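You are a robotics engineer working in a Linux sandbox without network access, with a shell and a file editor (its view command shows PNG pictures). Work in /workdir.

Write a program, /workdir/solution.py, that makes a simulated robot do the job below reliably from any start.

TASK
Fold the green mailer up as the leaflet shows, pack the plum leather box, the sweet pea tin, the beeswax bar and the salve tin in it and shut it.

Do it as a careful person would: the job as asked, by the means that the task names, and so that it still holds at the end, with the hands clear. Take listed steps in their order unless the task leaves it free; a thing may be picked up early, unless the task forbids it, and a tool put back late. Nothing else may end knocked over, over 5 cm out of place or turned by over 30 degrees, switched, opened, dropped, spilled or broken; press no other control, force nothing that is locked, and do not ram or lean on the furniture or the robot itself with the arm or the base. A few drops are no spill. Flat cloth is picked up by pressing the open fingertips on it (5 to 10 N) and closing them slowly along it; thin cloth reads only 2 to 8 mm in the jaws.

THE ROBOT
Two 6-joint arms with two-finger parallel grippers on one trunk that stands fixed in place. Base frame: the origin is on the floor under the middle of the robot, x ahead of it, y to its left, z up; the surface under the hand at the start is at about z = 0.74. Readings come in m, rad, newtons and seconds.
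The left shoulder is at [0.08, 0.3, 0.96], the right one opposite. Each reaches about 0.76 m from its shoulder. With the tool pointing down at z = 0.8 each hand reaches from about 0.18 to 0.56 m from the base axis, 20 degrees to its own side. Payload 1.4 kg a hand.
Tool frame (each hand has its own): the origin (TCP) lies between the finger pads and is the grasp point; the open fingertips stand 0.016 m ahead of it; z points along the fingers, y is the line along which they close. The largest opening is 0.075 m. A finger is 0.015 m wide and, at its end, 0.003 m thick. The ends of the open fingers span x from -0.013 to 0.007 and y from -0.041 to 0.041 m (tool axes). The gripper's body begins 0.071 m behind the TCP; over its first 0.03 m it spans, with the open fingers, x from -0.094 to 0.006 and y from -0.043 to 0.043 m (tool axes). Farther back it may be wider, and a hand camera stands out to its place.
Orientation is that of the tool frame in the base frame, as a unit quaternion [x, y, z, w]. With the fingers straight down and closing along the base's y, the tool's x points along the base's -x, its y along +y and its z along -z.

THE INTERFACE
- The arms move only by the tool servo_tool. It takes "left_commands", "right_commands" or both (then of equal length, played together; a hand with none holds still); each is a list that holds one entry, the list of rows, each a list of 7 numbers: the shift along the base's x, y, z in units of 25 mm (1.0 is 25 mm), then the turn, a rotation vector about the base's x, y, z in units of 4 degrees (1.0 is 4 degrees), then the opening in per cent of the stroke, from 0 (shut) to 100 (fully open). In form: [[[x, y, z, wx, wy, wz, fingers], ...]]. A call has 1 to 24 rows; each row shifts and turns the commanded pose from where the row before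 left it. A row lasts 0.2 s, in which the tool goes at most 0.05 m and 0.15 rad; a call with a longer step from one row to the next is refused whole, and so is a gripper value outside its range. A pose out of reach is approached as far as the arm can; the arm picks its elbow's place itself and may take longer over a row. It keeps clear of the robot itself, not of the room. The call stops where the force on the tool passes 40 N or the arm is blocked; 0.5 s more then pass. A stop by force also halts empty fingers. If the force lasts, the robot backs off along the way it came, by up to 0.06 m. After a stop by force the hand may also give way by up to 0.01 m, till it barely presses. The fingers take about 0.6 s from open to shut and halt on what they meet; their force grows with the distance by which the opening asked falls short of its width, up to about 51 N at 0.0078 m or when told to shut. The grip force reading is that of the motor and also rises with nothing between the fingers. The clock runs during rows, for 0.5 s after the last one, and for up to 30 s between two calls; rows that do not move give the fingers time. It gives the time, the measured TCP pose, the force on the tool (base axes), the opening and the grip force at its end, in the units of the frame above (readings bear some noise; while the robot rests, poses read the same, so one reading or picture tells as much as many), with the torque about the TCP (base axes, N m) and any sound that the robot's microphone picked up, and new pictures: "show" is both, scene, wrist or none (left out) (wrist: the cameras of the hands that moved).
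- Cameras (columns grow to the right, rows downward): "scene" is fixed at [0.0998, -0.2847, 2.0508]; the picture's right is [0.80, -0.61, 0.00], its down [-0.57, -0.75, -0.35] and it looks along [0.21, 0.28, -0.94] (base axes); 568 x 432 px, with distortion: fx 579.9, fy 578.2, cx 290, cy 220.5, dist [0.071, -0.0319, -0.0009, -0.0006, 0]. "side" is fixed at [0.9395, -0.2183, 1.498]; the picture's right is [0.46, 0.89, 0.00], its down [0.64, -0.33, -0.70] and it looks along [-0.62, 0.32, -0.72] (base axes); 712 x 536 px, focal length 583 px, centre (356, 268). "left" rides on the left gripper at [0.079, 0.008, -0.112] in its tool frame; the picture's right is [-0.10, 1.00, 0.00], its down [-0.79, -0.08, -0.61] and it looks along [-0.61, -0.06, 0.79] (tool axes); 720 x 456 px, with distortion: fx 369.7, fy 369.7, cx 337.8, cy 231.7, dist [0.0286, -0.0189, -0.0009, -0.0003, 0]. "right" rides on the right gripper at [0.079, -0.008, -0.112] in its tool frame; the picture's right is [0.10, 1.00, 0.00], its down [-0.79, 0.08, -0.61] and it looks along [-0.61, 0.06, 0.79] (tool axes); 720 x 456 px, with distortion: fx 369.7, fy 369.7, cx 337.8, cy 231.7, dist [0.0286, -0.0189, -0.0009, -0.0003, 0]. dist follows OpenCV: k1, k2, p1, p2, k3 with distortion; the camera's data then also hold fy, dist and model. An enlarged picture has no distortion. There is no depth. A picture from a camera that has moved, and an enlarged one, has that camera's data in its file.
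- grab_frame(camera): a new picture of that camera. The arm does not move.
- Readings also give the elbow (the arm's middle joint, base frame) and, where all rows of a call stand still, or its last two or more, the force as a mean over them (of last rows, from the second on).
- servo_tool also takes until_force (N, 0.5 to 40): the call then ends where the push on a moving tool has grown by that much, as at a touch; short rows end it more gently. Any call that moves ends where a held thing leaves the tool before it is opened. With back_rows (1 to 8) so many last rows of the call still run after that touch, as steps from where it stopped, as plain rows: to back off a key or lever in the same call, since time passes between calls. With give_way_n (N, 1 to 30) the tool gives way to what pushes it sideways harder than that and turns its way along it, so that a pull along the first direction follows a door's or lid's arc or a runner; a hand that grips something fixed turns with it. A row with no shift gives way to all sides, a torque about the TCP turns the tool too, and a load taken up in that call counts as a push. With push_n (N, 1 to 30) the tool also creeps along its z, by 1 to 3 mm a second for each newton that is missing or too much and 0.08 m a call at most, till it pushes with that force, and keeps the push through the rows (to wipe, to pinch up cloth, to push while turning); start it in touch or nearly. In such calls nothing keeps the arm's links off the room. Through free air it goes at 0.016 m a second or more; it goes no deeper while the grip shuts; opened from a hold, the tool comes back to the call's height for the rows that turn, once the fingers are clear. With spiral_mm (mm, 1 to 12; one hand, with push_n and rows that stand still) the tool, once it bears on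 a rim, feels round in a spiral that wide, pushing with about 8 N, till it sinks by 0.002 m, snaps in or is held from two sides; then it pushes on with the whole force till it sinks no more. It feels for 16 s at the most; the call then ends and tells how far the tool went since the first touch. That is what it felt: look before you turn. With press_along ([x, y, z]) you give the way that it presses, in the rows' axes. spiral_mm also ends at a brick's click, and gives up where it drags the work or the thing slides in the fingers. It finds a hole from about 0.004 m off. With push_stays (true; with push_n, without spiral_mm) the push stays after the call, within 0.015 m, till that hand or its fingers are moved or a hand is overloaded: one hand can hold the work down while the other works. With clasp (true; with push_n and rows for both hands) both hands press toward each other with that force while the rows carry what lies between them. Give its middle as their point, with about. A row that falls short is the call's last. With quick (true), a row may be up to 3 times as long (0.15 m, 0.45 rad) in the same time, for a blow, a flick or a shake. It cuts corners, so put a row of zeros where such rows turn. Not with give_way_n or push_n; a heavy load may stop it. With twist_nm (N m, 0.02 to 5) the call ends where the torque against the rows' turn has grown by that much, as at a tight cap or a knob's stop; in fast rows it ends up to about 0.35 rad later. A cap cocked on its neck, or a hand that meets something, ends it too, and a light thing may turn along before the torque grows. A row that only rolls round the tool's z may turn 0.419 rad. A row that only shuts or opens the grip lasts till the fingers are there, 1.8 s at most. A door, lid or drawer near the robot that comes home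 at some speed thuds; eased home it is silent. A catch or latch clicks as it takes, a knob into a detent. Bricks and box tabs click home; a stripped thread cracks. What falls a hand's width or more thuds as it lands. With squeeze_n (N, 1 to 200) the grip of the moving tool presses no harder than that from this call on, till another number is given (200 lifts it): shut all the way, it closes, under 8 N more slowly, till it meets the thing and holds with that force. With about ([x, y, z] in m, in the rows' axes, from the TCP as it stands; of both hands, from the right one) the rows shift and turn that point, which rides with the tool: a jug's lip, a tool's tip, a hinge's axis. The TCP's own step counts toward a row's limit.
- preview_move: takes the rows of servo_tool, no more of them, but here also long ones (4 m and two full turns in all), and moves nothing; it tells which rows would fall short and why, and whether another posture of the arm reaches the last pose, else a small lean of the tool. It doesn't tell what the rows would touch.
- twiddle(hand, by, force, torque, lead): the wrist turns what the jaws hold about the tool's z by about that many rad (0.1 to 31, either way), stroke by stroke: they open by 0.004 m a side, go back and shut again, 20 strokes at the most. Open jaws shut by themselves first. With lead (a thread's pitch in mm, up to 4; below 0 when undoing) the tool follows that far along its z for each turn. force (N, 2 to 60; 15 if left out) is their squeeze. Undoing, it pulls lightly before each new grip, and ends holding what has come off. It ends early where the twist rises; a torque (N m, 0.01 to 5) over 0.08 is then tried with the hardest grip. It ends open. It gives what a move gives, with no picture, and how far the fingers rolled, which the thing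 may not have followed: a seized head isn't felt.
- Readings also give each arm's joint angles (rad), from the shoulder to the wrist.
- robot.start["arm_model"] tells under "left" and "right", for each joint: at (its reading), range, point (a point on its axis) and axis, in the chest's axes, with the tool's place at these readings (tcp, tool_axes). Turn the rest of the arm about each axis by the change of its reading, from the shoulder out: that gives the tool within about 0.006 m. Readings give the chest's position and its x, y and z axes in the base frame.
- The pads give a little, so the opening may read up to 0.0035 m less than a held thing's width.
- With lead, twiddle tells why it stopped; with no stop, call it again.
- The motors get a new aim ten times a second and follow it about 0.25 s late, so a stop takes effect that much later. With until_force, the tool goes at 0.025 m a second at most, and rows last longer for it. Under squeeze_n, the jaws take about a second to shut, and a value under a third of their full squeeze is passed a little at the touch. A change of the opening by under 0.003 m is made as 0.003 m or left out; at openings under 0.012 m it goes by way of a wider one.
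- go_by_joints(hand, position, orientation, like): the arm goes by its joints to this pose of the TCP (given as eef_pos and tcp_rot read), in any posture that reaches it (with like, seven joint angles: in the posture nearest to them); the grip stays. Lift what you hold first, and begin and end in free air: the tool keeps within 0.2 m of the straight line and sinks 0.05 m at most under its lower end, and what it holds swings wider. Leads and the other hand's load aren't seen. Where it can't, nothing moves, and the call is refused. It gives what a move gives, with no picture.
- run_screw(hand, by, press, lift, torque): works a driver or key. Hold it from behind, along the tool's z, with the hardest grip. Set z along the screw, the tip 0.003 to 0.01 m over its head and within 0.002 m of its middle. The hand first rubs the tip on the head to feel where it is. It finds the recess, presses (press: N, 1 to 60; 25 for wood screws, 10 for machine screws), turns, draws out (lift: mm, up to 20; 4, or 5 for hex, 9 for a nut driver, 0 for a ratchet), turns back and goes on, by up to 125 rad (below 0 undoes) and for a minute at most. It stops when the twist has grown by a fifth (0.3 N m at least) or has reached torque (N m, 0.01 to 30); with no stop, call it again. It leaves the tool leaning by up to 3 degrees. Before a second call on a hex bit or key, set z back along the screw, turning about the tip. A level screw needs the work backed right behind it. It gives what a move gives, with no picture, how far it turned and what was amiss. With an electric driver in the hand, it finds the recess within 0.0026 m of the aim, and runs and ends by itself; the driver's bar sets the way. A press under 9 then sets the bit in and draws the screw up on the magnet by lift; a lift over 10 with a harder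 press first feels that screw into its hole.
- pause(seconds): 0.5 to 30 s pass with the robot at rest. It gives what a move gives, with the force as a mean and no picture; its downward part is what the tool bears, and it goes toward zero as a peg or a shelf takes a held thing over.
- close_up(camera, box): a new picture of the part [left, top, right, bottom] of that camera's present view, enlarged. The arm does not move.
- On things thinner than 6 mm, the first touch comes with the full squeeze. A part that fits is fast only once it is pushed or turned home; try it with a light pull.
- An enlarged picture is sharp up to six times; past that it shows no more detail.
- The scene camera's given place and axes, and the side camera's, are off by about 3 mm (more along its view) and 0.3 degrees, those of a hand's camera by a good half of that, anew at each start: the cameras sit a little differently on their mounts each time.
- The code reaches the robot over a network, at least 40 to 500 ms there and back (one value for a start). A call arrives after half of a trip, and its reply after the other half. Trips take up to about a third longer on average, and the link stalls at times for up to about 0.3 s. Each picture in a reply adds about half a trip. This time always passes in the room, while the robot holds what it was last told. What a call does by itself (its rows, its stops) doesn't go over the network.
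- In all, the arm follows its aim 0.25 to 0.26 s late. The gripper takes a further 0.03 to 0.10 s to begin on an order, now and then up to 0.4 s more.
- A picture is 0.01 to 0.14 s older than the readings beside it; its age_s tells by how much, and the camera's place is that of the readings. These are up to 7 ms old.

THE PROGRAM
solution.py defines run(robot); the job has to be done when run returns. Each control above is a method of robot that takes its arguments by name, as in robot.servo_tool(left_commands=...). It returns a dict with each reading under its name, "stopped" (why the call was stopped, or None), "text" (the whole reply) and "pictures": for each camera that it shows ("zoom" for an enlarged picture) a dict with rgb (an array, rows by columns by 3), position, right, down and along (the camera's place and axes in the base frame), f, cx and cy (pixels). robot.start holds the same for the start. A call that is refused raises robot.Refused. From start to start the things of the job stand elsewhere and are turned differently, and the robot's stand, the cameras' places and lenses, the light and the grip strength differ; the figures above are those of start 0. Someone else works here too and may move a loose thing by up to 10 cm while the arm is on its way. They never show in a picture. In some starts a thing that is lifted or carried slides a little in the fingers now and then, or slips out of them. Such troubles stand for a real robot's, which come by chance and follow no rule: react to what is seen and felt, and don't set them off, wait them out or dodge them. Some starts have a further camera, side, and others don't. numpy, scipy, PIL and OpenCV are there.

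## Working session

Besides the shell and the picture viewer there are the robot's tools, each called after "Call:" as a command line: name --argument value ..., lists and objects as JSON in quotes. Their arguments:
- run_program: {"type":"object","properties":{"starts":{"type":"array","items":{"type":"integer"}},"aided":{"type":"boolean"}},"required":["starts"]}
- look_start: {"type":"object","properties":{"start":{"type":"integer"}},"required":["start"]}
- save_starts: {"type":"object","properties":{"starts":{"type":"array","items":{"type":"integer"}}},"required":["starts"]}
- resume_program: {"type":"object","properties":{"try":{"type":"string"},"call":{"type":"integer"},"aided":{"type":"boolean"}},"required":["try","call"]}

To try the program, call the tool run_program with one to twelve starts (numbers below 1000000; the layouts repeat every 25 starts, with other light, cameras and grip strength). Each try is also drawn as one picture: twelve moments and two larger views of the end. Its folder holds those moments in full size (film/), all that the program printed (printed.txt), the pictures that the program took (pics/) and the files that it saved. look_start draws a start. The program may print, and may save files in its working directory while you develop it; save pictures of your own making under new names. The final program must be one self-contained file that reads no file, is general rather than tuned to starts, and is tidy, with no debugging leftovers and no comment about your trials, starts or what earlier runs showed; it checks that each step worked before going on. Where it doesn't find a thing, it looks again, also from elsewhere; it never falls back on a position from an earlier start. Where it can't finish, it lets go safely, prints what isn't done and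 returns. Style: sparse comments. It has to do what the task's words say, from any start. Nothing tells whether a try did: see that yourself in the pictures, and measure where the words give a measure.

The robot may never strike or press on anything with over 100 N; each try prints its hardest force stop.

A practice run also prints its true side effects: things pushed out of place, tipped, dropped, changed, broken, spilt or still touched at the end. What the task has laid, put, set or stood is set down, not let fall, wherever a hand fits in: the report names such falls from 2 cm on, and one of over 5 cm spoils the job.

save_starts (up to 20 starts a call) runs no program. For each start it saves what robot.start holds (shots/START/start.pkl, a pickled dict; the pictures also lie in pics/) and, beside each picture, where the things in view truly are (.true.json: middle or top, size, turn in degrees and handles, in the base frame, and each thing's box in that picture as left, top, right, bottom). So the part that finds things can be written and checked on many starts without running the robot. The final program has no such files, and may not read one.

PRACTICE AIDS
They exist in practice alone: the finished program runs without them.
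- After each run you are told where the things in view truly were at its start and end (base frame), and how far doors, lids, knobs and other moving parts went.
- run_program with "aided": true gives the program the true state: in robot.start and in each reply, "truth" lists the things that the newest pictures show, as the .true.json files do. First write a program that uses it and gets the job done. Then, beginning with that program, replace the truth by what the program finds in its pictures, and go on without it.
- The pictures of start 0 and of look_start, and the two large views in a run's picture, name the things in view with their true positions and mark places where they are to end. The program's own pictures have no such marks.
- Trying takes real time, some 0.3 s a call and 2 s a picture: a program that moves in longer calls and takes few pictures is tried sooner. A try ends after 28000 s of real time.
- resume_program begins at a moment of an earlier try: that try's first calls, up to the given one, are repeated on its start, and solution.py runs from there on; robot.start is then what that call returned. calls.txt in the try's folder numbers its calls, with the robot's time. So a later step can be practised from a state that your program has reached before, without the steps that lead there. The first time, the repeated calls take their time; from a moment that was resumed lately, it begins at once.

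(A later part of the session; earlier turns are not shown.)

```bash
cd /workdir; cat src/d_view.py src/f_sight.py src/h_job.py src/x_base.py flow.py exp.py lg.sh
```

```text
CHEST = pose(p=(0, 0, 0.96))
CORNERS = np.array([[a, b, c] for a in (-1, 1) for b in (-1, 1) for c in (-1, 1)])


class View:
    """A picture with its camera, and its pixels sorted by colour."""

    def __init__(self, camera, picture, arm=None):
        axes = np.c_[picture['right'], picture['down'], picture['along']]
        self.camera, self.T = camera, pose(Rot.from_matrix(axes).as_matrix(), picture['position'])
        self.mount, self.q = (inv(joint_frames(camera, arm.q)[0]) @ self.T, arm.links) if arm else (self.T, None)
        self.f = np.array([picture['f'], picture.get('fy') or picture['f']])
        self.c = np.array([picture['cx'], picture['cy']]) - 0.5
        self.dist = np.zeros(5) if picture.get('dist') is None else np.array(picture['dist'], float)
        self.rgb = cv2.GaussianBlur(np.asarray(picture['rgb'], np.float32), (0, 0), 0.7)
        self.shape = self.rgb.shape[:2]
        r, g, b = cv2.split(self.rgb)
        self.tint = g - np.maximum(r, b)
        self.green = self.tint / (self.rgb.max(-1) + 12)
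        self.hidden = np.zeros(self.shape, np.uint8)

    def pixels(self, X):
        """Pixels of points given in the camera's frame."""
        z = np.maximum(X[..., 2], 0.004)
        x, y = X[..., 0] / z, X[..., 1] / z
        k1, k2, p1, p2, k3 = self.dist
        r2 = np.minimum(x * x + y * y, 1.8)
        g = 1 + r2 * (k1 + r2 * (k2 + r2 * k3))
        xy = np.stack([x * g + p1 * 2 * x * y + p2 * (r2 + 2 * x * x), y * g + p1 * (r2 + 2 * y * y) + p2 * 2 * x * y], -1)
        return xy * self.f + self.c

    def project(self, X):
        return self.pixels(apply(inv(self.T), X))

    def depth(self, X):
        return (X - self.T[:3, 3]) @ self.T[:3, 2]

    def sample(self, image, uv, outside=0):
        flat = np.ascontiguousarray(uv, np.float32).reshape(-1, 2)
        padded = np.resize(flat, (max(1, -(-len(flat) // 1000)), 1000, 2))
        got = cv2.remap(image, padded, None, cv2.INTER_LINEAR, borderMode=cv2.BORDER_CONSTANT, borderValue=outside)
        return got.reshape((-1,) + image.shape[2:])[:len(flat)].reshape(uv.shape[:-1] + image.shape[2:])

    def shows(self, uv):
        return self.sample(self.hidden, uv, 1) == 0

    def hide(self, balls, boxes):
        self.hidden[:] = 0
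        if self.camera in HANDS:
            self.hidden[int(0.775 * self.shape[0]):] = 1
        for X, radii in balls:
            for uv, z, r in zip(self.project(X), self.depth(X), radii):
                if z > r + 0.03 and np.abs(uv).max() < 3000:
                    cv2.circle(self.hidden, tuple(np.round(uv).astype(int)), int(self.f[0] * (1.15 * r + 0.003) / z), 1, -1)
        for T, half in boxes:
            X = apply(T, CORNERS * half)
            if self.depth(X).min() > 0.03:
                cv2.fillConvexPoly(self.hidden, cv2.convexHull(np.clip(self.project(X), -9e3, 9e3).astype(np.int32)), 1)

    def edges(self, poses, names):
        """For each panel: the points where its face should be seen to end, and the way out in the picture."""
        eye, found = self.T[:3, 3], []
        for name in names:
            panel, T = PANELS[name], poses[name]
            spots = panel.spots + CARD * EZ * (apply(inv(T), eye)[2] > 0)
            X, out = apply(T, spots), panel.normals @ T[:3, :3].T
            sight = eye - X
            sight /= np.linalg.norm(sight, axis=1)[:, None]
            uv, scale = self.project(X), self.f[0] / np.maximum(self.depth(X), 0.01)
            along = np.cross(T[:3, 2], out)
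            t = self.project(X + 0.001 * along) - uv
            n = np.c_[t[:, 1], -t[:, 0]] / (np.linalg.norm(t, axis=1)[:, None] + 1e-9)
            n *= np.where(((self.project(X + 0.001 * out) - uv) * n).sum(1) < 0, -1, 1)[:, None]
            ok = (self.depth(X) > 0.04) & self.shows(uv) & (np.abs(sight @ T[:3, 2]) * scale > 70)
            across = np.cross(along, sight)
            across *= (np.sign((across * out).sum(1)) / (np.linalg.norm(across, axis=1) + 1e-9))[:, None]
            rim = np.abs((across @ T[:3, 2])) * CARD * scale * ((sight * out).sum(1) > 0) * panel.cut
            found.append((name, spots[ok], X[ok], uv[ok], n[ok], across[ok] / scale[ok, None], rim[ok]))
        edges = []
        for name, spots, X, uv, n, pixel, rim in found:
            if len(X):
                front = first_hit(eye, np.r_[X - 2 * pixel, X + 2.5 * pixel], poses, name).reshape(2, -1)
                ok = (front.min(0) > 0.998) & ((rim > 1.3) | (front[1] == np.inf))
                edges.append((name, spots[ok], uv[ok], n[ok]))
        return edges

    def green_ends(self, uv, n, reach):
        """How far along n the nearest end of the green lies; nan where there is none within reach."""
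        most = int(reach.max())
        offsets = np.arange(-most - 3, most + 4)
        line = uv[:, None] + offsets[:, None] * n[:, None]
        green, tint, clear = self.sample(self.green, line), self.sample(self.tint, line), self.shows(line)
        drop = tint[:, 2:-4] - tint[:, 4:-2]
        before, after = np.maximum(green[:, :-6], green[:, 1:-5]), np.minimum(green[:, 4:-2], green[:, 5:-1])
        good = (before > 0.06) & (after < 0.45 * before) & clear[:, :-6] & clear[:, 6:] & (drop > 3)
        good[:, 1:-1] &= (drop[:, 1:-1] >= drop[:, :-2]) & (drop[:, 1:-1] > drop[:, 2:])
        good[:, [0, -1]] = False
        good &= np.abs(offsets[3:-3]) <= reach[:, None]
        k = np.clip(np.where(good, np.abs(offsets[3:-3]), 1e3).argmin(1), 1, 2 * most - 1)
        a, b, c = (drop[np.arange(len(k)), k + d] for d in (-1, 0, 1))
        return np.where(good.any(1), offsets[k + 3] + 0.5 * (a - c) / np.minimum(a - 2 * b + c, -1e-6), np.nan)


def twists(axes, points):
    return np.c_[axes, np.cross(points, axes)]


def slides(axes):
    return np.c_[np.zeros((len(axes), 3)), axes]


def nudge(T, d):
    return T @ pose(rot(d[3:], 1), d[:3])


class Belief:
    """What is known of the joints' offsets, the cameras' places, the mailer's place and its fold angles."""

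    def __init__(self):
        def mount(shift, turn):
            return [shift / 1000] * 3 + [rad(turn)] * 3

        parts = {'place': [0.015, 0.015, rad(3)], 'scene': mount(5, 0.3), 'side': mount(5, 0.3), 'trunk': mm(5, 3, 3, 3, 5, 25)}
        for hand in HANDS:
            parts.update({hand + ' joints': mm(20, 8, 10, 32, 30, 50), hand: mount(1.7, 0.2), hand + ' play': mount(0.6, 0.14)})
        parts.update({name: [rad(0.1)] for name in FOLDS})
        ends = np.cumsum([len(part) for part in parts.values()])
        self.at = {name: slice(end - len(part), end) for (name, part), end in zip(parts.items(), ends)}
        self.first = np.concatenate(list(parts.values()))
        self.x, self.P = np.zeros(ends[-1]), np.diag(self.first ** 2)
        self['trunk'][:] = mm(0, 1, -3, 0, -24, 0)
        for hand in HANDS:
            self[hand + ' joints'][:] = mm(0, 10, -6, 0, 0, 0)

    def __getitem__(self, name):
        return self.x[self.at[name]]

    def set(self, name, value, sigma):
        at = self.at[name]
        self.x[at], self.P[at], self.P[:, at] = value, 0, 0
        self.P[at, at] = np.diag(np.broadcast_to(np.square(sigma), at.stop - at.start))

    def loosen(self, name, sigma):
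        at = self.at[name]
        self.P[at, at] += np.diag(np.broadcast_to(np.square(sigma), at.stop - at.start))

    def doubt(self, name):
        return np.sqrt(np.diag(self.P)[self.at[name]])

    @property
    def M(self):
        x, y, yaw = self['place']
        return pose(rot(EZ, yaw), (x, y, TABLE_Z))

    @property
    def angles(self):
        return {name: float(deg(self[name][0])) for name in FOLDS}

    def poses(self, changes=None):
        return panel_poses(self.M, {**self.angles, **(changes or {})})

    @property
    def trunk(self):
        return nudge(CHEST, self['trunk']) @ inv(CHEST)

    def tool(self, hand, q):
        return self.trunk @ joint_frames(hand, q + self[hand + ' joints'])[0]

    def joints(self, hand, T):
        return solve_joints(hand, inv(self.trunk) @ T) - self[hand + ' joints']

    def aim(self, view):
        """Put the view's camera where it is believed to be; returns how each unknown moves the world in it."""
        camera, moves = view.camera, np.zeros((len(self.x), 6))
        if camera in HANDS:
            T, points, axes = joint_frames(camera, view.q + self[camera + ' joints'])
            view.T = nudge(self.trunk @ T @ view.mount, self[camera] + self[camera + ' play'])
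            moves[self.at[camera + ' joints']] = -twists(axes @ self.trunk[:3, :3].T, apply(self.trunk, points))
            moves[self.at['trunk']] = -np.r_[slides(np.eye(3)), twists(np.eye(3), CHEST[:3, 3])]
        else:
            view.T = nudge(view.mount, self[camera])
        axes = view.T[:3, :3].T
        for name in (camera, camera + ' play'):
            if name in self.at:
                moves[self.at[name]] = -np.r_[slides(axes), twists(axes, view.T[:3, 3])]
        moves[self.at['place']] = np.r_[slides([EX, EY]), twists([EZ], self.M[:3, 3])]
        return moves

    def rows(self, view, moves, poses, name, spots, n):
        X = apply(poses[name], spots)
        uv = view.project(X)
        slope = np.stack([((view.project(X + 1e-4 * e) - uv) * n).sum(1) / 1e-4 for e in np.eye(3)], 1)
        moves = moves.copy()
        for fold in PANELS[name].chain:
            T = poses[fold]
            moves[self.at[fold]] = twists([T[:3, :3] @ PANELS[fold].axis], apply(T, PANELS[fold].point))
        return np.c_[np.cross(X, slope), slope] @ moves.T, np.hypot(0.6, 0.0004 * np.linalg.norm(slope, axis=1))

    def fit(self, views, schedule=(1, 0.7, 0.5, 0.3, 0.17, 0.08, 0, 0)):
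        """Fit all unknowns to the card's edges; returns for each panel how many were expected and found."""
        for hand in HANDS:
            self.set(hand + ' play', 0, self.first[self.at[hand + ' play']])
        prior, root = self.x.copy(), np.linalg.cholesky(self.P + 1e-14 * np.eye(len(self.x)))
        H, u = np.eye(len(prior)), np.zeros(len(prior))
        for share in schedule:
            poses, parts, tally = self.poses(), [], {name: np.zeros(2) for name in PANELS}
            for view in views:
                moves = self.aim(view)
                for name, spots, uv, n in view.edges(poses, PANELS):
                    if len(spots):
                        J, noise = self.rows(view, moves, poses, name, spots, n)
                        J = J @ root
                        reach = np.clip(2.5 * share * np.linalg.norm(J, axis=1), 2 + 2 * noise, 55)
                        off = view.green_ends(uv, n, reach)
                        ok = np.isfinite(off)
                        tally[name] += len(ok), (np.abs(off[ok]) < 2.5 * noise[ok]).sum()
                        parts.append((J[ok], off[ok], np.maximum(noise, reach / 5)[ok]))
            if not parts:
                break
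            J, off, scale = (np.concatenate(part) for part in zip(*parts))
            step = np.zeros(len(u))
            for _ in range(6):
                w = 0.25 / (scale ** 2 + (off - J @ step) ** 2)
                H = J.T @ (w[:, None] * J) + np.eye(len(u))
                step = np.linalg.solve(H, J.T @ (w * off) - u)
            u += step
            self.x = prior + root @ u
        self.P = root @ np.linalg.solve(H, root.T)
        for view in views:
            self.aim(view)
        return tally

    def probes(self, view):
        """Points that should look green (+1) and points round them that should not (-1), in the mailer's frame."""
        poses = self.poses()
        inner = [apply(poses[name], (panel.spots - 0.008 * panel.normals)[::4]) for name, panel in PANELS.items() if 'top' not in name]
        outer = [apply(poses[name], (panel.spots + 0.012 * panel.normals)[::3]) for name, panel in PANELS.items()]
        inner, outer = np.concatenate(inner), np.concatenate(outer)
        outer = outer[first_hit(view.T[:3, 3], outer, poses) == np.inf]
        weights = np.r_[np.full(len(inner), 1 / len(inner)), np.full(len(outer), -1 / max(len(outer), 1))]
        return apply(inv(self.M), np.r_[inner, outer]), weights

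    def search(self, views, span, turn):
        """Move the mailer to where its shape covers the green best; returns how well, from -1 to 1."""
        for step in (0.016, 0.004):
            shifts = np.arange(-span, span + 1e-6, step)
            shifts = np.stack(np.meshgrid(shifts, shifts, [0]), -1).reshape(-1, 1, 3)
            turns = steps(-turn, turn, 5 * step)
            score, seen = np.zeros((2, len(turns), len(shifts)))
            for view in views:
                X, weights = self.probes(view)
                green = np.clip(view.green / 0.05 - 1, -1, 1) * (view.hidden == 0)
                for k, angle in enumerate(turns):
                    uv = view.project(apply(self.M @ pose(rot(EZ, angle)), X) + shifts)
                    score[k] += view.sample(green, uv) @ weights
                    seen[k] += view.shows(uv) @ np.abs(weights)
            k, best = np.unravel_index((score / np.sqrt(seen + 0.3)).argmax(), score.shape)
            self.x[self.at['place']] += (*shifts[best, 0, :2], turns[k])
            span, turn = step, 5 * step
        return score[k, best] / (seen[k, best] + 0.1)

    def support(self, views, changes):
        """How many more of the edges that depend on these fold angles are seen than missed."""
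        names = [name for name, panel in PANELS.items() if set(changes) & set(panel.chain)]
        poses, score = self.poses(changes), 0
        for view in views:
            edges = view.edges(poses, names)
            if sum(len(edge[1]) for edge in edges):
                X = np.concatenate([apply(poses[name], spots) for name, spots, _, _ in edges])
                uv, n = (np.concatenate([edge[k] for edge in edges]) for k in (2, 3))
                reach = 2 + 0.002 * view.f[0] / view.depth(X)
                off = np.nan_to_num(view.green_ends(uv, n, reach), nan=99)
                score += (np.maximum(1 - (off / reach) ** 2, 0) - 0.4).sum()
        return score

    def scan(self, views, fold):
        """Set a fold to the angle at which the most of its edges are seen."""
        now, doubt = deg(self[fold][0]), deg(self.doubt(fold)[0])
        angles = steps(-3, min(max(now + 25, 45), 150), 3)
        scores = [self.support(views, {fold: angle}) - 2 * np.log1p(((angle - now) / doubt) ** 2 / 2) for angle in angles]
        self.set(fold, rad(angles[np.argmax(scores)]), rad(min(doubt, 4)))


class Sight(Rig):
    """Keeps the belief up to date from pictures."""

    def __init__(self, robot):
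        super().__init__(robot)
        self.things, self.fixtures, self.fixed = {}, [], {}

    def view(self, camera, picture):
        view = View(camera, picture, self.arms.get(camera))
        self.belief.aim(view)
        balls = [body(hand, arm.links + self.belief[hand + ' joints'], arm.gap, FINE) for hand, arm in self.arms.items()]
        view.hide([(apply(self.belief.trunk, X[0]), radii) for X, radii in balls], STAND[:1] + list(self.things.values()))
        return view

    def grab(self, camera):
        return self.view(camera, self.call('grab_frame', camera=camera)['pictures'][camera])

    def zoom(self, camera, points):
        """An enlarged view of these points by a fixed camera."""
        whole = self.fixed[camera]
        uv, size = whole.project(points), np.array(whole.shape[::-1])
        half = np.clip((np.ptp(uv, axis=0) / size).max() + 0.06, 0.17, 1) * size / 2
        middle = np.clip((uv.min(0) + uv.max(0)) / 2, half, size - half)
        box = [int(v) for v in (*(middle - half), *(middle + half))]
        return self.view(camera, self.call('close_up', camera=camera, box=box)['pictures']['zoom'])

    def outline(self):
        return np.concatenate([apply(T, PANELS[name].spots[::6]) for name, T in self.belief.poses().items()])

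    def look(self, cameras=None, folds=()):
        """Refit the mailer to new pictures, after a search over the angles of the folds named."""
        views = [self.grab(camera) if camera in HANDS else self.zoom(camera, self.outline())
                 for camera in cameras or (*self.fixed, *HANDS)]
        for fold in folds:
            self.belief.scan(views, fold)
        return self.belief.fit(views)


class Job(Work):
    def find_mailer(self, views):
        belief = self.belief
        belief.set('place', (0.38, 0, 0), belief.first[belief.at['place']])
        if belief.search(views, 0.208, rad(45)) < 0.4:
            return False
        seen, found = sum(belief.fit(views).values())
        return found > max(40, 0.5 * seen)

    def lookouts(self, turn, lean, height, aside):
        """Clear poses from which the hands' cameras see the blank."""
        middle, space, aims = apply(self.belief.M, (0.03, 0, 0)), self.space(), {}
        for hand, s in SIDE.items():
            R = rot(EZ, -s * rad(turn)) @ DOWN @ rot(EY, rad(lean[0])) @ rot(EX, s * rad(lean[1]))
            wanted = middle + 0.11 * R[:, 0] * (1, 1, 0) + (0, s * aside, height)
            offsets = np.array(list(product(steps(-0.1, 0.1, 0.025), s * steps(0, 0.12, 0.03), (0, 0.03))))
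            T = pose(R, wanted + offsets)
            cost = space.cost(hand, T, SPAN, 0.012) + 1e3 * (s * (T[:, 1, 3] - middle[1] / 2) < 0.12)
            aims[hand] = Aim(T[(cost + 100 * np.linalg.norm(offsets, axis=1)).argmin()], SPAN)
            space = space.beside(hand, aims[hand].T, SPAN)
        return aims

    def survey(self):
        pictures = self.robot.start['pictures']
        self.fixed = {camera: self.view(camera, pictures[camera]) for camera in ('scene', 'side') if camera in pictures}
        if not self.find_mailer([self.fixed['scene']]):
            self.move({hand: [Aim(shifted(arm.T, 0.03 * EZ)), PARKED[hand]] for hand, arm in self.arms.items()})
            if not self.find_mailer([self.grab(camera) for camera in self.fixed]):
                raise Failure('the flat mailer was not found')
        else:
            self.belief.fit([self.view(camera, picture) for camera, picture in pictures.items() if camera != 'scene'])
        M = self.belief.M
        self.fixtures = [(M @ pose(rot(EY, rad(27)), (0.335, 0, 0)) @ pose(p=(0.1, 0, 0.1)), mm(100, 500, 260)),
                         (M @ pose(p=(0.1, -0.65, 0)), mm(400, 200, 150))]
        for arm in self.arms.values():
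            arm.aim = Aim(arm.T, STROKE)
        for lookout in ((100, (10, 10), 0.1, 0.06), (30, (0, -14), 0.13, 0.08), (85, (-12, 0), 0.08, 0.03)):
            self.arrange(self.lookouts(*lookout))
            self.look(HANDS)


import pickle, os, time, traceback
np.set_printoptions(suppress=True, precision=3, linewidth=200)
LOG = open('log.txt', 'w')
def log(*a):
    print(*a, file=LOG, flush=True)
SHORT = lambda k: k.replace('left ', 'L').replace('right ', 'R').replace(' wall', '').replace('wall ', '').replace('lid wing', 'wing').replace('front ear', 'fe').replace('back ear', 'be').replace('lid tuck', 'tuck').replace(' flap', '')
LONG = {SHORT(n): n for n in FOLDS}
ITEM_NAMES = ('plum leather box', 'sweet pea tin', 'beeswax bar', 'salve tin')
def tool(down, across):
    z = unit(down); x = unit(np.asarray(across, float) - z * (z @ across))
    return np.c_[x, np.cross(z, x), z]
class _P(pickle.Pickler):
    def persistent_id(s, o):
        if isinstance(o, type) and globals().get(o.__name__) is o: return o.__name__
class _U(pickle.Unpickler):
    def persistent_load(s, n): return globals()[n]
class X(Job):
    cheat = False
    def __init__(s, robot):
        s.n = 0; s.fing = {}; s.ang = {}; s.data = []; s.t = 0; s.trueM = None; s.true = {}; s.seen = set()
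        super().__init__(robot)
        s.note(robot.start); log('wall clock', time.strftime('%X'))
    def note(s, r):
        for t in r.get('truth') or []:
            s.true[t['name']] = t
            if 'now' in t and t['name'].startswith('green'): s.ang[SHORT(t['name'][13:])] = t['now']; s.seen.add(SHORT(t['name'][13:]))
            if t['name'] == 'green mailer': s.trueM = pose(rot(EZ, rad(t['yaw'] + 90)), t['centre'][:2] + [.74]); s.tilt = t['tilt']; s.truez = t['centre'][2]
    def true_things(s):
        for n in ITEM_NAMES:
            if n in s.true: t = s.true[n]; s.things[n] = pose(rot(EZ, rad(t['yaw'])), t['centre']), np.array(t['size']) / 2
    def show_truth(s, tag, belief=True):
        if s.trueM is None:
            log('  ', tag, s.n, f'{s.t:.0f}s', s.belief['place'], ' '.join(f'{SHORT(k)}:{v:.0f}' for k, v in s.belief.angles.items() if abs(v) > .6)); return
        b = s.belief.angles
        log('  ', tag, s.n, f'{s.t:.0f}s', 'dM', (apply(inv(s.M), s.trueM[:3, 3])[:2] * 1000).round(1).tolist(), round(deg(rotvec(s.trueM[:3, :3] @ s.M[:3, :3].T))[2], 1), f'tilt{s.tilt}' if s.tilt else '',
            ' '.join(f"{k}:{v:.0f}{'' if k in s.seen else '?'}" + (f'({b[LONG[k]]:.0f})' if k in LONG and abs(b[LONG[k]] - v) > 1.5 else '') for k, v in sorted(s.ang.items()) if abs(v) > .6 or k in LONG and abs(b[LONG[k]]) > 1.5))
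        s.seen = set()
    def adopt(s):
        s.belief.set('place', (*s.trueM[:2, 3], heading(s.trueM)), [1e-3, 1e-3, .01])
        for k, v in s.ang.items():
            if k in LONG: s.belief.set(LONG[k], rad(v), .01)
    def look(s, cameras=None, folds=()):
        tally = super().look(cameras, folds)
        s.show_truth('LOOK ' + str(sum(tally.values()).astype(int).tolist()))
        if s.cheat: s.adopt()
        return tally
    def report(s):
        s.zoom('side' if 'side' in s.fixed else 'scene', s.outline()); s.show_truth('MID')
        for h, a in s.arms.items():
            if np.abs(a.aim.push).max() > .5 and a.aim.push[2] > -10:
                d = solve_joints(h, a.sent) - a.q
                fr = FRICTION + FRICTION_RISE * np.abs(loads(h, a.q, a.push)); tau = STIFFNESS * (d - a.way * fr); J = np.array([give(h, a.q, e) * STIFFNESS for e in np.eye(3)]); w = 1 / (STIFFNESS * fr)
                F = np.linalg.lstsq(J.T * w[:, None], tau * w, rcond=None)[0]
                log('      force', h, (F @ s.M[:3, :3]).round(1), 'ff', (a.aim.push @ s.M[:3, :3]).round(1))
    M = property(lambda s: s.belief.M)
    def checkpoint(s, name):
        d = dict(s.__dict__); d.pop('robot'); d['data'] = []
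        _P(open(f'ck_{name}.pkl', 'wb')).dump(d); log('CHECKPOINT', name, s.n, f't={s.t}', time.strftime('%X'), f'cpu {time.process_time():.0f}')
    @classmethod
    def restore(c, robot, f):
        s = c.__new__(c); s.__dict__.update(_U(open('/workdir/runs/' + f, 'rb')).load()); s.robot = robot; s.n0 = s.n
        return s
    def call(s, control, **k):
        before = {h: a.q.copy() for h, a in s.arms.items()}
        s.n += 1
        r = super().call(control, **k); s.t = r.get('time', s.t); s.note(r)
        if control == 'servo_tool':
            extra = [l[:150] for l in r['text'].split('\n') if not l.startswith(('time', 'left_', 'right_', 'chest', 'left joints', 'right joints', 'truth', 'stopped')) and l]
            log(s.n, f'{s.t:.0f}s', *[f"{h[0]} {s.tip(h).round().astype(int).tolist()} e{((a.T[:3,3]-a.aim.T[:3,3])@s.M[:3,:3]*1000).round(0).astype(int).tolist()} F{a.force.round().astype(int).tolist()} g{a.gap*1000:.0f}" for h, a in s.arms.items() if h + '_commands' in k], (r['stopped'] or '')[:90], extra or '')
            for h, a in s.arms.items():
                if h + '_commands' in k:
                    s.data.append(dict(n=s.n, h=h, q=a.q, before=before[h], cmd=solve_joints(h, a.sent), wanted=a.wanted, way=a.way, push=a.aim.push, rows=k[h + '_commands'][0], F=a.force))
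            pickle.dump(s.data, open('data.pkl', 'wb'))
        return r
    def tip(s, h):
        return (apply(inv(s.M) @ s.arms[h].T, (0, s.fing.get(h, 0) * s.arms[h].gap / 2, .016)) * 1000).round(1)
    def at(s, p, R, f=0, gap=.075, push=(0, 0, 0)):
        a = Aim(s.M @ pose(R, np.array(p) / 1000 - R @ np.array([0, f * gap / 2, .016])), gap, s.M[:3, :3] @ push); a.f = f
        return a
    def go(s, left=None, right=None, settle=False, **k):
        P = {h: v if isinstance(v, list) else [v] for h, v in (('left', left), ('right', right)) if v is not None}
        for h, v in P.items():
            for a in v:
                s.fing[h] = getattr(a, 'f', 0)
                if joint_room(solve_joints(h, a.T)) < .02: log('   TIGHT', h, solve_joints(h, a.T))
        r = s.move(P, **k)
        if settle: s.settle(P)
        return r
def guard(f):
    def run(robot):
        try: f(robot)
        except Exception:
            log(traceback.format_exc()[-900:])
        log('END', time.strftime('%X'), f'cpu {time.process_time():.0f}')
    return run
def after(x,fold,*others):
    x.belief.loosen('place',[.002,.002,.015])
    for o in others: x.belief.loosen(o,rad(4))
    x.look(folds=[fold] if fold else [])
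def pry_ear(x,wall,hands=HANDS):
    for k in range(3):
        p=best_plan([x.plan_pry(h,wall) for h in hands],'ear',0); ear=f'{p.hand} {wall} ear'
        x.pry(p); x.creased({ear:40}); after(x,ear)
        if x.belief.angles[ear]>9: break
    x.checkpoint(wall+'pry')
    return p.hand
def s_back(x):
    h=pry_ear(x,'back')
    p=best_plan((x.plan_hoist(h,'back',a) for a in (65,55,45)),'ear',60)
    arc=x.hoist(p)
    x.move({h:[Aim(a.T,0,-EZ/2) for a in arc[::-1][:len(arc)//2+1]]},.015,.11); x.let_go()
    x.creased({'back':55}); after(x,'back',h+' back ear'); x.checkpoint('backhoist')
def s_push(x):
    A=steps(x.belief.angles['back']-1,140,12);S=[{'back':a} for a in A]
    x.push(best_plan((x.plan_push(h,(h+' wing','lid','tuck'),[mm(np.interp(a,(90,135),(205,185)),s*np.interp(a,(50,90,135),(112,102,75)),0) for a in A],S,(OTHER[h]+' outer',OTHER[h]+' inner')) for h,s in SIDE.items()),'lid',40))
    after(x,'back','lid','left back ear','right back ear'); x.checkpoint('back')
def s_front(x):
    x.belief.set('left front ear',rad(15),.01); x.belief.set('right front ear',rad(15),.01)
    for a in (55,48,41):
        P=[p for p in (x.plan_hoist(h,'front',a) for h in HANDS) if p and p.cost<30]
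        if P: break
    x.belief.set('left front ear',0,.01); x.belief.set('right front ear',0,.01)
    h=pry_ear(x,'front',[p.hand for p in P])
    p=best_plan((x.plan_hoist(h,'front',b) for b in (a,a-7,a-14)),'ear',40)
    x.hoist(p); x.belief.set('front',rad(a-4),rad(6)); after(x,'front',h+' front ear'); x.checkpoint('fronthoist')
    x.grip_front(best_plan([x.plan_grip(OTHER[h])],'front')); x.belief.loosen('place',[.006,.006,.03]); after(x,None,h+' front ear'); x.checkpoint('grip')
def s_ears(x):
    h=OTHER[x.holding]
    for wall in ('front','back'):
        e=f'{h} {wall} ear'; S=[{e:a} for a in steps(x.belief.angles[e]-1,150,15)]
        x.push(best_plan([x.plan_push(h,(e,),mm(-104*PANELS[wall].axis[1],SIDE[h]*150,0),S)],e))
        after(x,e,wall); x.checkpoint(SHORT(e))
def s_side(x):
    global STEPWISE
    h=OTHER[x.holding]
    x.pry(best_plan([x.plan_flap(h)],'side')); x.creased({h+' outer':56}); after(x,h+' outer',h+' top',h+' inner'); x.checkpoint(h+'flap')
    STEPWISE=True
    x.roll_side(best_plan([x.plan_side(h)],'side')); STEPWISE=False
    after(x,None,'front','back'); x.checkpoint(h+'side')
@guard
def run(robot):
    x=X(robot); x.true_things()
    x.survey(); x.checkpoint('survey')
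    s_back(x); s_push(x); s_front(x); s_ears(x); s_side(x)
#!/bin/bash
# lg.sh run [pattern-from] : compact log
awk -v p="${2:-.}" 'f||$0~p{f=1;print}' runs/$1/log.txt | grep -v '^wall clock' | cut -c1-${3:-170}
```

```bash
cd /workdir; ./lg.sh 027_start2 | grep -v '^[0-9]' | grep -v '^   *force' | head -90; echo ======; ./lg.sh 027_start16 | tail -25
```

```text
   LOOK [326, 297] 3 5s dM [0.4, -3.1] -0.1  
   LOOK [454, 384] 6 10s dM [0.8, -3.6] -0.1  
   LOOK [490, 358] 9 14s dM [0.7, -3.5] -0.1  
CHECKPOINT survey 9 t=13.8 20:41:05 cpu 3
   across left 0 0.0 (((-0.088), 0), 1, (0, 0, 0.0))
   plan left 0 0 4.2 [100. -64.  19.]
   across right 0 0.0 (((0.088), 0), -1, (0, 0, 0.0))
   plan right 0 0 4.3 [100.  64.  19.]
   LOOK [111, 99] 13 23s dM [0.8, -3.5] -0.1  
   miss [-2.   0.3 -0.7]
   MID 18 31s dM [0.8, -3.5] -0.1  Lbe:43(0)
   LOOK [904, 831] 23 33s dM [0.3, -4.1] -0.1  Lbe:18
CHECKPOINT backpry 23 t=33.3 20:42:25 cpu 4
   hoist left back 65 0 (1, 0)
   LOOK [148, 127] 26 42s dM [0.3, -4.0] -0.1  Lbe:18
   MID 33 55s dM [1.4, -6.0] -0.1  Lbe:16(18) back:66(-0)
   LOOK [992, 916] 41 62s dM [0.3, -3.2] 0.5  Lbe:16 back:25
CHECKPOINT backhoist 41 t=62.2 20:44:09 cpu 5
   plan left 35 1 20.1 [ -22. -194.   18.]
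   plan right 59 0 20.1 [-22. 194.  18.]
   LOOK [121, 106] 45 77s dM [0.4, -3.3] 0.5  Lbe:16 back:25?
   MID 49 87s dM [0.4, -3.3] -0.5  Lbe:16 Lwing:-3(-0) back:14(25) lid:-2(-0)
   LOOK [880, 798] 54 91s dM [-0.0, -3.1] -0.5  Lbe:16 Lwing:-2(-0) back:18 lid:-2
CHECKPOINT back 54 t=90.9 20:45:42 cpu 8
   hoist left front 55 70 (-1, 24)
   hoist right front 55 0 (-1, 32)
   across right 0 0.0 (((-0.088), 0), -1, (0, 0, 0.0))
   plan right 0 0 6.5 [-50.  32.  19.]
   LOOK [113, 91] 59 104s dM [-0.0, -3.1] -0.5  Lbe:16 Lwing:-2(-0) back:18 lid:-2
   miss [-1.  -1.6 -1.9]
   MID 65 112s dM [-0.0, -3.1] -0.5  Lbe:16 Lwing:-2?(-0) Rfe:11(0) back:18 lid:-2?
   LOOK [1024, 939] 70 115s dM [0.1, -3.1] -0.5  Lbe:16 Lwing:-2?(-0) Rfe:11 back:18 lid:-2?
CHECKPOINT frontpry 70 t=114.6 20:47:05 cpu 9
   hoist right front 55 0 (-1, 32)
   LOOK [213, 176] 73 123s dM [0.1, -3.4] -0.5  Lbe:16 Lwing:-2?(-0) Rfe:11 back:20 lid:-2?
   MID 81 137s dM [-1.9, -5.4] -0.5  Lbe:16? Lwing:-2?(-0) Rfe:12 back:20(18) front:54(-0) lid:-2?
   LOOK [897, 729] 85 137s dM [1.2, -3.5] 0.4  Lbe:16? Lwing:-2?(-0) Rfe:12 back:20(19) front:54 lid:-2?
CHECKPOINT fronthoist 85 t=137.2 20:48:23 cpu 10
   grip left 0 4
   LOOK [174, 128] 87 143s dM [0.9, -3.5] 0.4  Lbe:16? Lwing:-2?(-0) Rfe:12 back:20?(19) front:54 lid:-2?
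   LOOK [919, 725] 98 157s dM [0.5, -3.1] 0.3  Lbe:16? Lwing:-2?(-0) Rfe:12 back:20? front:90 lid:-2?
CHECKPOINT grip 98 t=157.4 20:49:54 cpu 11
   LOOK [168, 111] 100 167s dM [0.4, -3.2] 0.3  Lbe:16? Lwing:-2?(-0) Rfe:12 back:20? front:90 lid:-2?
   MID 103 172s dM [0.4, -3.2] 0.3  Lbe:16? Lwing:-2?(-0) Rfe:160(12) back:21(19) front:90 lid:-2?
   LOOK [987, 772] 108 176s dM [0.6, -3.1] 0.3  Lbe:16? Lwing:-2?(-0) Rfe:85 back:21? front:91 lid:-2?
CHECKPOINT Rfe 108 t=175.6 20:51:34 cpu 13
   LOOK [153, 101] 110 183s dM [0.6, -3.1] 0.3  Lbe:16? Lwing:-2?(-0) Rfe:85? back:21? front:91 lid:-2?(-4)
   MID 113 189s dM [1.6, -3.1] 0.3  Lbe:16? Lwing:-2?(-0) Rbe:151(-0) Rfe:85 back:22(19) front:91 lid:-2(-4)
   LOOK [1022, 962] 118 192s dM [1.0, -3.5] 0.2  Lbe:16? Lwing:-2?(-0) Rbe:81 Rfe:85 back:22? front:91 lid:-2?
CHECKPOINT Rbe 118 t=192.1 20:53:13 cpu 16
   across right 0 0.0 (((-0.016), 0), -1, (0, 0, 0.0))
   LOOK [124, 112] 120 198s dM [1.0, -3.4] 0.1  Lbe:16 Lwing:-2?(-0) Rbe:81 Rfe:85 back:22? front:91 lid:-2?
   miss [-2.8 -3.7 -1.2]
   MID 125 208s dM [1.0, -3.4] 0.1  Lbe:16? Lwing:-2?(-0) Rbe:81 Rfe:85 back:22? front:91 lid:-2?
   LOOK [1094, 1037] 130 210s dM [1.0, -3.6] 0.1  Lbe:16? Lwing:-2?(-0) Rbe:81 Rfe:85 back:22? front:91 lid:-2?
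CHECKPOINT rightflap 130 t=209.7 20:55:08 cpu 17
   across right 56 3.6 (((0.0), 0), -1, (32, 16, 3.5555555555555554))
   LOOK [163, 155] 132 215s dM [1.0, -3.6] 0.1  Lbe:16 Lwing:-2?(-0) Rbe:81? Rfe:85 back:22? front:91 lid:-2?
   miss [ -1.4 -12.3   6.2]
   LOOK [982, 932] 140 223s dM [1.1, -3.6] 0.1  Lbe:16 Lwing:-2? Rbe:81? Rfe:85 back:22? front:91 lid:-2?
CHECKPOINT rightside 140 t=222.6 20:56:38 cpu 18
END 20:56:38 cpu 18
======
36 55s r [90, -135, 19] e[-4, -2, -2] F[-5, -3, 3] g60  
37 56s r [90, -135, 19] e[-3, -2, -2] F[-6, -4, 3] g60  
38 58s r [96, -135, 23] e[2, -2, 2] F[-2, -1, 3] g75  
39 60s r [62, -136, 68] e[0, -3, -1] F[5, 3, -2] g75  
   LOOK [985, 894] 43 60s dM [1.5, -0.4] 0.4  Rbe:19 back:24
CHECKPOINT backhoist 43 t=59.7 20:44:05 cpu 5
   steer left 101.1492628617271
   plan right 23 0 20.2 [-22. 194.  18.]
44 67s r [-81, -347, 175] e[-4, -2, 1] F[3, 0, 2] g40  
tuck'),[mm(np.interp(a,(90,135),(205,185)),s*np.interp(a,(50,90,135),(112,102,75)),0) for a in A],S,(OTHER[h]+' outer',OTHER[h]+' inner')) for h,s in SIDE.items()),'lid',
    ~~~~~~^^^^^^^^^^^^^^^^^^^^^^^^^^^^^^^^^^^^^^^^^^^^^^^^^^^^^^^^^^^^^^^^^^^^^^^^^^^^^^^^^^^^^^^^^^^^^^^^^^^^^^^^^^^^^^^^^^^^^^^^^^^^^^^^^^^^^^^^^^^^^^^^^^^^^^^^^^^^^^^^
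  File "solution.py", line 1376, in push
    hand, path = plan.hand, self.begin(plan)
                            ~~~~~~~~~~^^^^^^
  File "solution.py", line 1114, in begin
    self.arrange(goals)
    ~~~~~~~~~~~~^^^^^^^
  File "solution.py", line 1066, in arrange
    return self.arrange(goals, True)
           ~~~~~~~~~~~~^^^^^^^^^^^^^
  File "solution.py", line 1064, in arrange
    raise Failure('there is no clear way for the hands')
<run_path>.Failure: there is no clear way for the hands

END 20:44:21 cpu 9
```

```bash
cd /workdir; ./lg.sh 027_start2 'CHECKPOINT .be' | tail -32;  echo =====; ./lg.sh 027_start22 'CHECKPOINT .be' | tail -32; ls runs/027_start2/pics | tail -12
```

```text
CHECKPOINT Rbe 118 t=192.1 20:53:13 cpu 16
   across right 0 0.0 (((-0.016), 0), -1, (0, 0, 0.0))
119 198s r [-20, -247, 36] e[-4, -2, 0] F[4, 1, -1] g30  
   LOOK [124, 112] 120 198s dM [1.0, -3.4] 0.1  Lbe:16 Lwing:-2?(-0) Rbe:81 Rfe:85 back:22? front:91 lid:-2?
121 200s r [-19, -246, 8] e[-3, -2, -1] F[1, -2, 3] g30  
122 202s r [-19, -246, 0] e[-3, -1, -1] F[-1, -1, 4] g30  
123 203s r [-19, -237, 0] e[-3, -4, -1] F[-4, -6, 2] g31  
   miss [-2.8 -3.7 -1.2]
124 208s r [-19, -156, 112] e[-1, 7, 0] F[-4, -3, 0] g30  
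   MID 125 208s dM [1.0, -3.4] 0.1  Lbe:16? Lwing:-2?(-0) Rbe:81 Rfe:85 back:22? front:91 lid:-2?
      force right [ 0.1 -0.2  1.5] ff [-0.   1.7 -0.5]
126 210s r [-21, -179, 143] e[-3, -2, 1] F[-1, 0, -2] g30  
   LOOK [1094, 1037] 130 210s dM [1.0, -3.6] 0.1  Lbe:16? Lwing:-2?(-0) Rbe:81 Rfe:85 back:22? front:91 lid:-2?
CHECKPOINT rightflap 130 t=209.7 20:55:08 cpu 17
   across right 56 3.6 (((0.0), 0), -1, (32, 16, 3.5555555555555554))
131 215s r [5, -287, 34] e[0, 0, 1] F[4, 1, -2] g52  
   LOOK [163, 155] 132 215s dM [1.0, -3.6] 0.1  Lbe:16 Lwing:-2?(-0) Rbe:81? Rfe:85 back:22? front:91 lid:-2?
133 218s r [3, -288, 6] e[-2, -2, 0] F[0, 1, 7] g52  
134 219s r [4, -288, 6] e[-1, -2, 8] F[-11, 0, 27] g52  
135 221s r [4, -289, 4] e[-1, -12, 6] F[-12, -7, 23] g52  
   miss [ -1.4 -12.3   6.2]
136 223s r [4, -292, 29] e[-1, -3, 1] F[-1, 2, -3] g52  
   LOOK [982, 932] 140 223s dM [1.1, -3.6] 0.1  Lbe:16 Lwing:-2? Rbe:81? Rfe:85 back:22? front:91 lid:-2?
CHECKPOINT rightside 140 t=222.6 20:56:38 cpu 18
END 20:56:38 cpu 18
=====
CHECKPOINT Lbe 118 t=206.1 20:53:54 cpu 15
   across left 0 0.0 (((-0.016), 0), 1, (0, 0, 0.0))
119 213s l [14, 245, 35] e[-2, 0, -1] F[5, 0, -1] g30  
   LOOK [93, 80] 120 213s dM [-1.7, -1.2] -0.3  Lbe:82 Lfe:85 Rwing:1? back:22? front:91 lid:-1?
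121 215s l [16, 244, 8] e[0, 0, -2] F[0, 0, 3] g30  
122 217s l [15, 245, 2] e[-1, 0, 1] F[0, 1, 6] g30  
123 219s l [15, 233, 1] e[-1, -1, 0] F[-5, 5, 4] g31  
   miss [-1.  -0.6 -0. ]
124 223s l [16, 149, 112] e[1, -9, -2] F[-6, 3, 1] g30  
   MID 125 223s dM [-1.7, -1.2] -0.3  Lbe:82 Lfe:85 Louter:1 Rwing:1? back:22? front:91 lid:-1?
      force left [0.2 0.2 1.1] ff [-0.  -1.7 -0.5]
126 226s l [14, 173, 142] e[-1, 0, -1] F[-1, 0, -3] g30  
   LOOK [1060, 960] 130 226s dM [-1.7, -1.0] -0.3  Lbe:82 Lfe:85 Louter:1 Ltop:0 Rwing:1? back:22? front:91 lid:-1?
CHECKPOINT leftflap 130 t=225.7 20:56:00 cpu 16
   across left 119 3.6 (((0.016), 0), 1, (-32, -16, 3.5555555555555554))
Traceback (most recent call last):
  File "solution.py", line 1526, in run
    try: f(robot)
         ~^^^^^^^
  File "solution.py", line 1579, in run
    s_back(x); s_push(x); s_front(x); s_ears(x); s_side(x)
                                                 ~~~~~~^^^
  File "solution.py", line 1573, in s_side
    x.roll_side(best_plan([x.plan_side(h)],'side')); STEPWISE=False
                ~~~~~~~~~^^^^^^^^^^^^^^^^^^^^^^^^^
  File "solution.py", line 1009, in best_plan
    raise Failure(f'no hand can get at the {what}')
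<run_path>.Failure: no hand can get at the side

END 20:56:00 cpu 17
158_right.json
158_right.png
160_right.json
160_right.png
166_zoom.json
166_zoom.png
167_zoom.json
167_zoom.png
168_left.json
168_left.png
169_right.json
169_right.png
```

```bash
cd /workdir; ./lg.sh 027_start2 'CHECKPOINT backhoist' | head -20; ./lg.sh 027_start22 'CHECKPOINT backhoist' | head -22;  ls runs/027_start2 runs/027_start2/film; grep -n -A1 '^ *4[2-9]\b' runs/027_start2/calls.txt | cut -c1-200 | head -30; ./lg.sh 025_start2 'CHECKPOINT backhoist' 2>/dev/null| head; ls runs
```

```text
CHECKPOINT backhoist 41 t=62.2 20:44:09 cpu 5
   plan left 35 1 20.1 [ -22. -194.   18.]
   plan right 59 0 20.1 [-22. 194.  18.]
42 72s l [157, 153, 52] e[1, 0, -5] F[-6, -4, 2] g0 r [-27, -193, 30] e[-2, -1, -3] F[-3, -3, 1] g70  
43 74s r [-27, -192, 9] e[-2, 0, -3] F[1, 0, 2] g70  
44 77s r [-26, -191, 4] e[-1, 1, 2] F[2, 0, 24] g70  
   LOOK [121, 106] 45 77s dM [0.4, -3.3] 0.5  Lbe:16 back:25?
46 80s l [201, 113, 40] e[0, 1, -1] F[-8, -1, 4] g0  
47 86s l [-24, 78, 73] e[-2, 2, -7] F[5, 0, -2] g0  
48 87s l [-23, 77, 72] e[-1, 2, -8] F[5, 0, -1] g0  
   MID 49 87s dM [0.4, -3.3] -0.5  Lbe:16 Lwing:-3(-0) back:14(25) lid:-2(-0)
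      force left [-0.6  0.7  1.2] ff [-1.3  0.  -1.5]
50 91s l [132, 116, 114] e[1, 0, -6] F[6, 2, -3] g0  
   LOOK [880, 798] 54 91s dM [-0.0, -3.1] -0.5  Lbe:16 Lwing:-2(-0) back:18 lid:-2
CHECKPOINT back 54 t=90.9 20:45:42 cpu 8
   hoist left front 55 70 (-1, 24)
   hoist right front 55 0 (-1, 32)
   across right 0 0.0 (((-0.088), 0), -1, (0, 0, 0.0))
   plan right 0 0 6.5 [-50.  32.  19.]
55 96s r [-27, -193, 33] e[-2, -1, 0] F[-1, 0, -1] g70  
CHECKPOINT backhoist 43 t=71.2 20:44:33 cpu 5
   plan left 55 0 20.1 [ -22. -194.   18.]
   plan right 27 0 20.1 [-22. 194.  18.]
44 81s l [-28, 192, 31] e[-3, 0, -2] F[-4, -1, 1] g70 r [235, -128, 54] e[0, 0, -4] F[-9, 0, 4] g0  
45 83s l [-27, 192, 10] e[-2, 0, -2] F[0, -1, 2] g70  
46 86s l [-27, 191, 6] e[-2, -1, 3] F[-1, 1, 23] g70  
   LOOK [54, 3] 47 86s dM [-2.7, -0.6] 0.5  Lbe:18 back:26 front:1?
48 89s r [199, -113, 40] e[-1, -1, -3] F[7, -2, -4] g0  
49 95s r [11, -88, 111] e[33, -14, 31] F[6, 0, 0] g0  
50 96s r [-26, -78, 72] e[-4, -2, -8] F[4, 0, -2] g0  
   MID 51 96s dM [-2.7, -1.6] -0.5  Lbe:18 Rinner:-1 Router:1 Rtop:-1 Rwing:1 back:22(26)
      force right [-0.2 -0.2  0.3] ff [-1.3 -0.  -1.5]
52 101s r [141, -130, 120] e[0, -2, -1] F[-3, 2, 2] g0  
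   LOOK [908, 812] 56 101s dM [-2.7, -0.8] -0.6  Lbe:18 Rinner:-1? Router:1 Rtop:-1? Rwing:1 back:22
CHECKPOINT back 56 t=100.6 20:46:08 cpu 8
   hoist left front 55 1 (1, 40)
   hoist right front 55 30 (-1, 48)
   across left 0 0.0 (((0.088), 0), 1, (0, 0, 0.0))
   plan left 0 0 6.5 [-50. -64.  19.]
57 107s l [-24, 192, 34] e[0, -1, 1] F[-1, -1, -3] g70  
58 111s l [-90, 154, 36] e[-2, 1, -1] F[3, -1, -2] g50 r [-50, -64, 34] e[0, 0, 1] F[4, 3, -1] g70  
59 112s r [-52, -65, 10] e[-2, -1, -2] F[0, 0, 2] g70  
runs/027_start2:
calls.txt
ck_Rbe.pkl
ck_Rfe.pkl
ck_back.pkl
ck_backhoist.pkl
ck_backpry.pkl
ck_fronthoist.pkl
ck_frontpry.pkl
ck_grip.pkl
ck_rightflap.pkl
ck_rightside.pkl
ck_survey.pkl
data.pkl
film
film.png
log.txt
pics
printed.txt
solution.py

runs/027_start2/film:
00_0s.png
01_19s.png
02_31s.png
03_51s.png
04_72s.png
05_91s.png
06_101s.png
07_119s.png
08_145s.png
09_176s.png
10_198s.png
11_225s.png
42:42 72.3 s servo_tool
43:43 73.8 s servo_tool
44:44 76.7 s servo_tool
45:45 77.0 s grab_frame
46:46 79.9 s servo_tool
47:47 85.6 s servo_tool
48:48 86.6 s servo_tool
49:49 87.0 s close_up
50-50 90.9 s servo_tool
003_start3
004_start2
005_start2
006_start2
007_start5
008_start2
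009_start2
010_start2
011_start2
012_start2
013_start2
014_start2
015_start2
016_start2
017_start2
018_start2
019_start2
020_start2
020_start3
020_start5
020_start9
021_start16
021_start2
021_start3
022_start16
022_start2
022_start3
023_start16
023_start3
023_start5
023_start8
024_start16
024_start5
025_start16
025_start5
026_start16
026_start2
026_start22
027_start16
027_start2
027_start22
```

```bash
cd /workdir; python3 - <<'E'
import os
for r in ('027_start2','027_start22'):
    print(sorted(os.listdir(f'runs/{r}/pics'))[::2][40:75])
E
python3 mont.py 2 800 runs/027_start2/film/04_72s.png runs/027_start2/film/05_91s.png; cat mont.py
```

```text
['108_left.json', '118_zoom.json', '119_zoom.json', '120_left.json', '121_right.json', '124_right.json', '127_zoom.json', '129_zoom.json', '131_zoom.json', '132_left.json', '133_right.json', '135_right.json', '139_zoom.json', '141_zoom.json', '142_zoom.json', '143_left.json', '144_right.json', '147_right.json', '152_zoom.json', '155_zoom.json', '156_zoom.json', '157_left.json', '158_right.json', '160_right.json', '166_zoom.json', '167_zoom.json', '168_left.json', '169_right.json']
['109_right.json', '119_zoom.json', '120_zoom.json', '121_left.json', '122_right.json', '125_left.json', '128_zoom.json', '130_zoom.json', '131_zoom.json', '133_left.json', '134_right.json', '136_left.json', '140_zoom.json', '142_zoom.json', '143_zoom.json', '144_left.json', '145_right.json', '147_left.json', '153_zoom.json', '155_zoom.json', '156_zoom.json', '158_left.json', '159_right.json']
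import sys,glob
from PIL import Image, ImageDraw
def mont(fs,out,cols=3,w=None):
    ims=[Image.open(f).convert('RGB') for f in fs]
    if w: ims=[i.resize((w,int(i.height*w/i.width)),Image.LANCZOS) for i in ims]
    W=max(i.width for i in ims);H=max(i.height for i in ims)
    cols=min(cols,len(ims))
    m=Image.new('RGB',(W*cols,H*((len(ims)+cols-1)//cols)))
    for k,(i,f) in enumerate(zip(ims,fs)):
        ImageDraw.Draw(i).text((3,3),f.split('/')[-1][:-4],fill=(255,255,0))
        m.paste(i,((k%cols)*W,(k//cols)*H))
    m.save(out)
if __name__=='__main__':
    cols=int(sys.argv[1]);w=int(sys.argv[2])
    mont(sys.argv[3:],'/workdir/pics/a.png',cols,w or None)
```

```bash
cd /workdir; ls runs/027_start2/pics | grep png | sed -n 12,32p | tr '\n' ' '; python3 mont.py 2 700 runs/027_start2/pics/05[4-9]*png runs/027_start2/pics/06[0-3]*png; 
```

```text
023_zoom.png 025_zoom.png 026_zoom.png 027_left.png 028_right.png 032_left.png 041_zoom.png 047_zoom.png 048_zoom.png 050_left.png 051_right.png 056_left.png 062_zoom.png 065_zoom.png 066_zoom.png 067_left.png 068_right.png 075_right.png 082_zoom.png 085_zoom.png 086_zoom.png 
```

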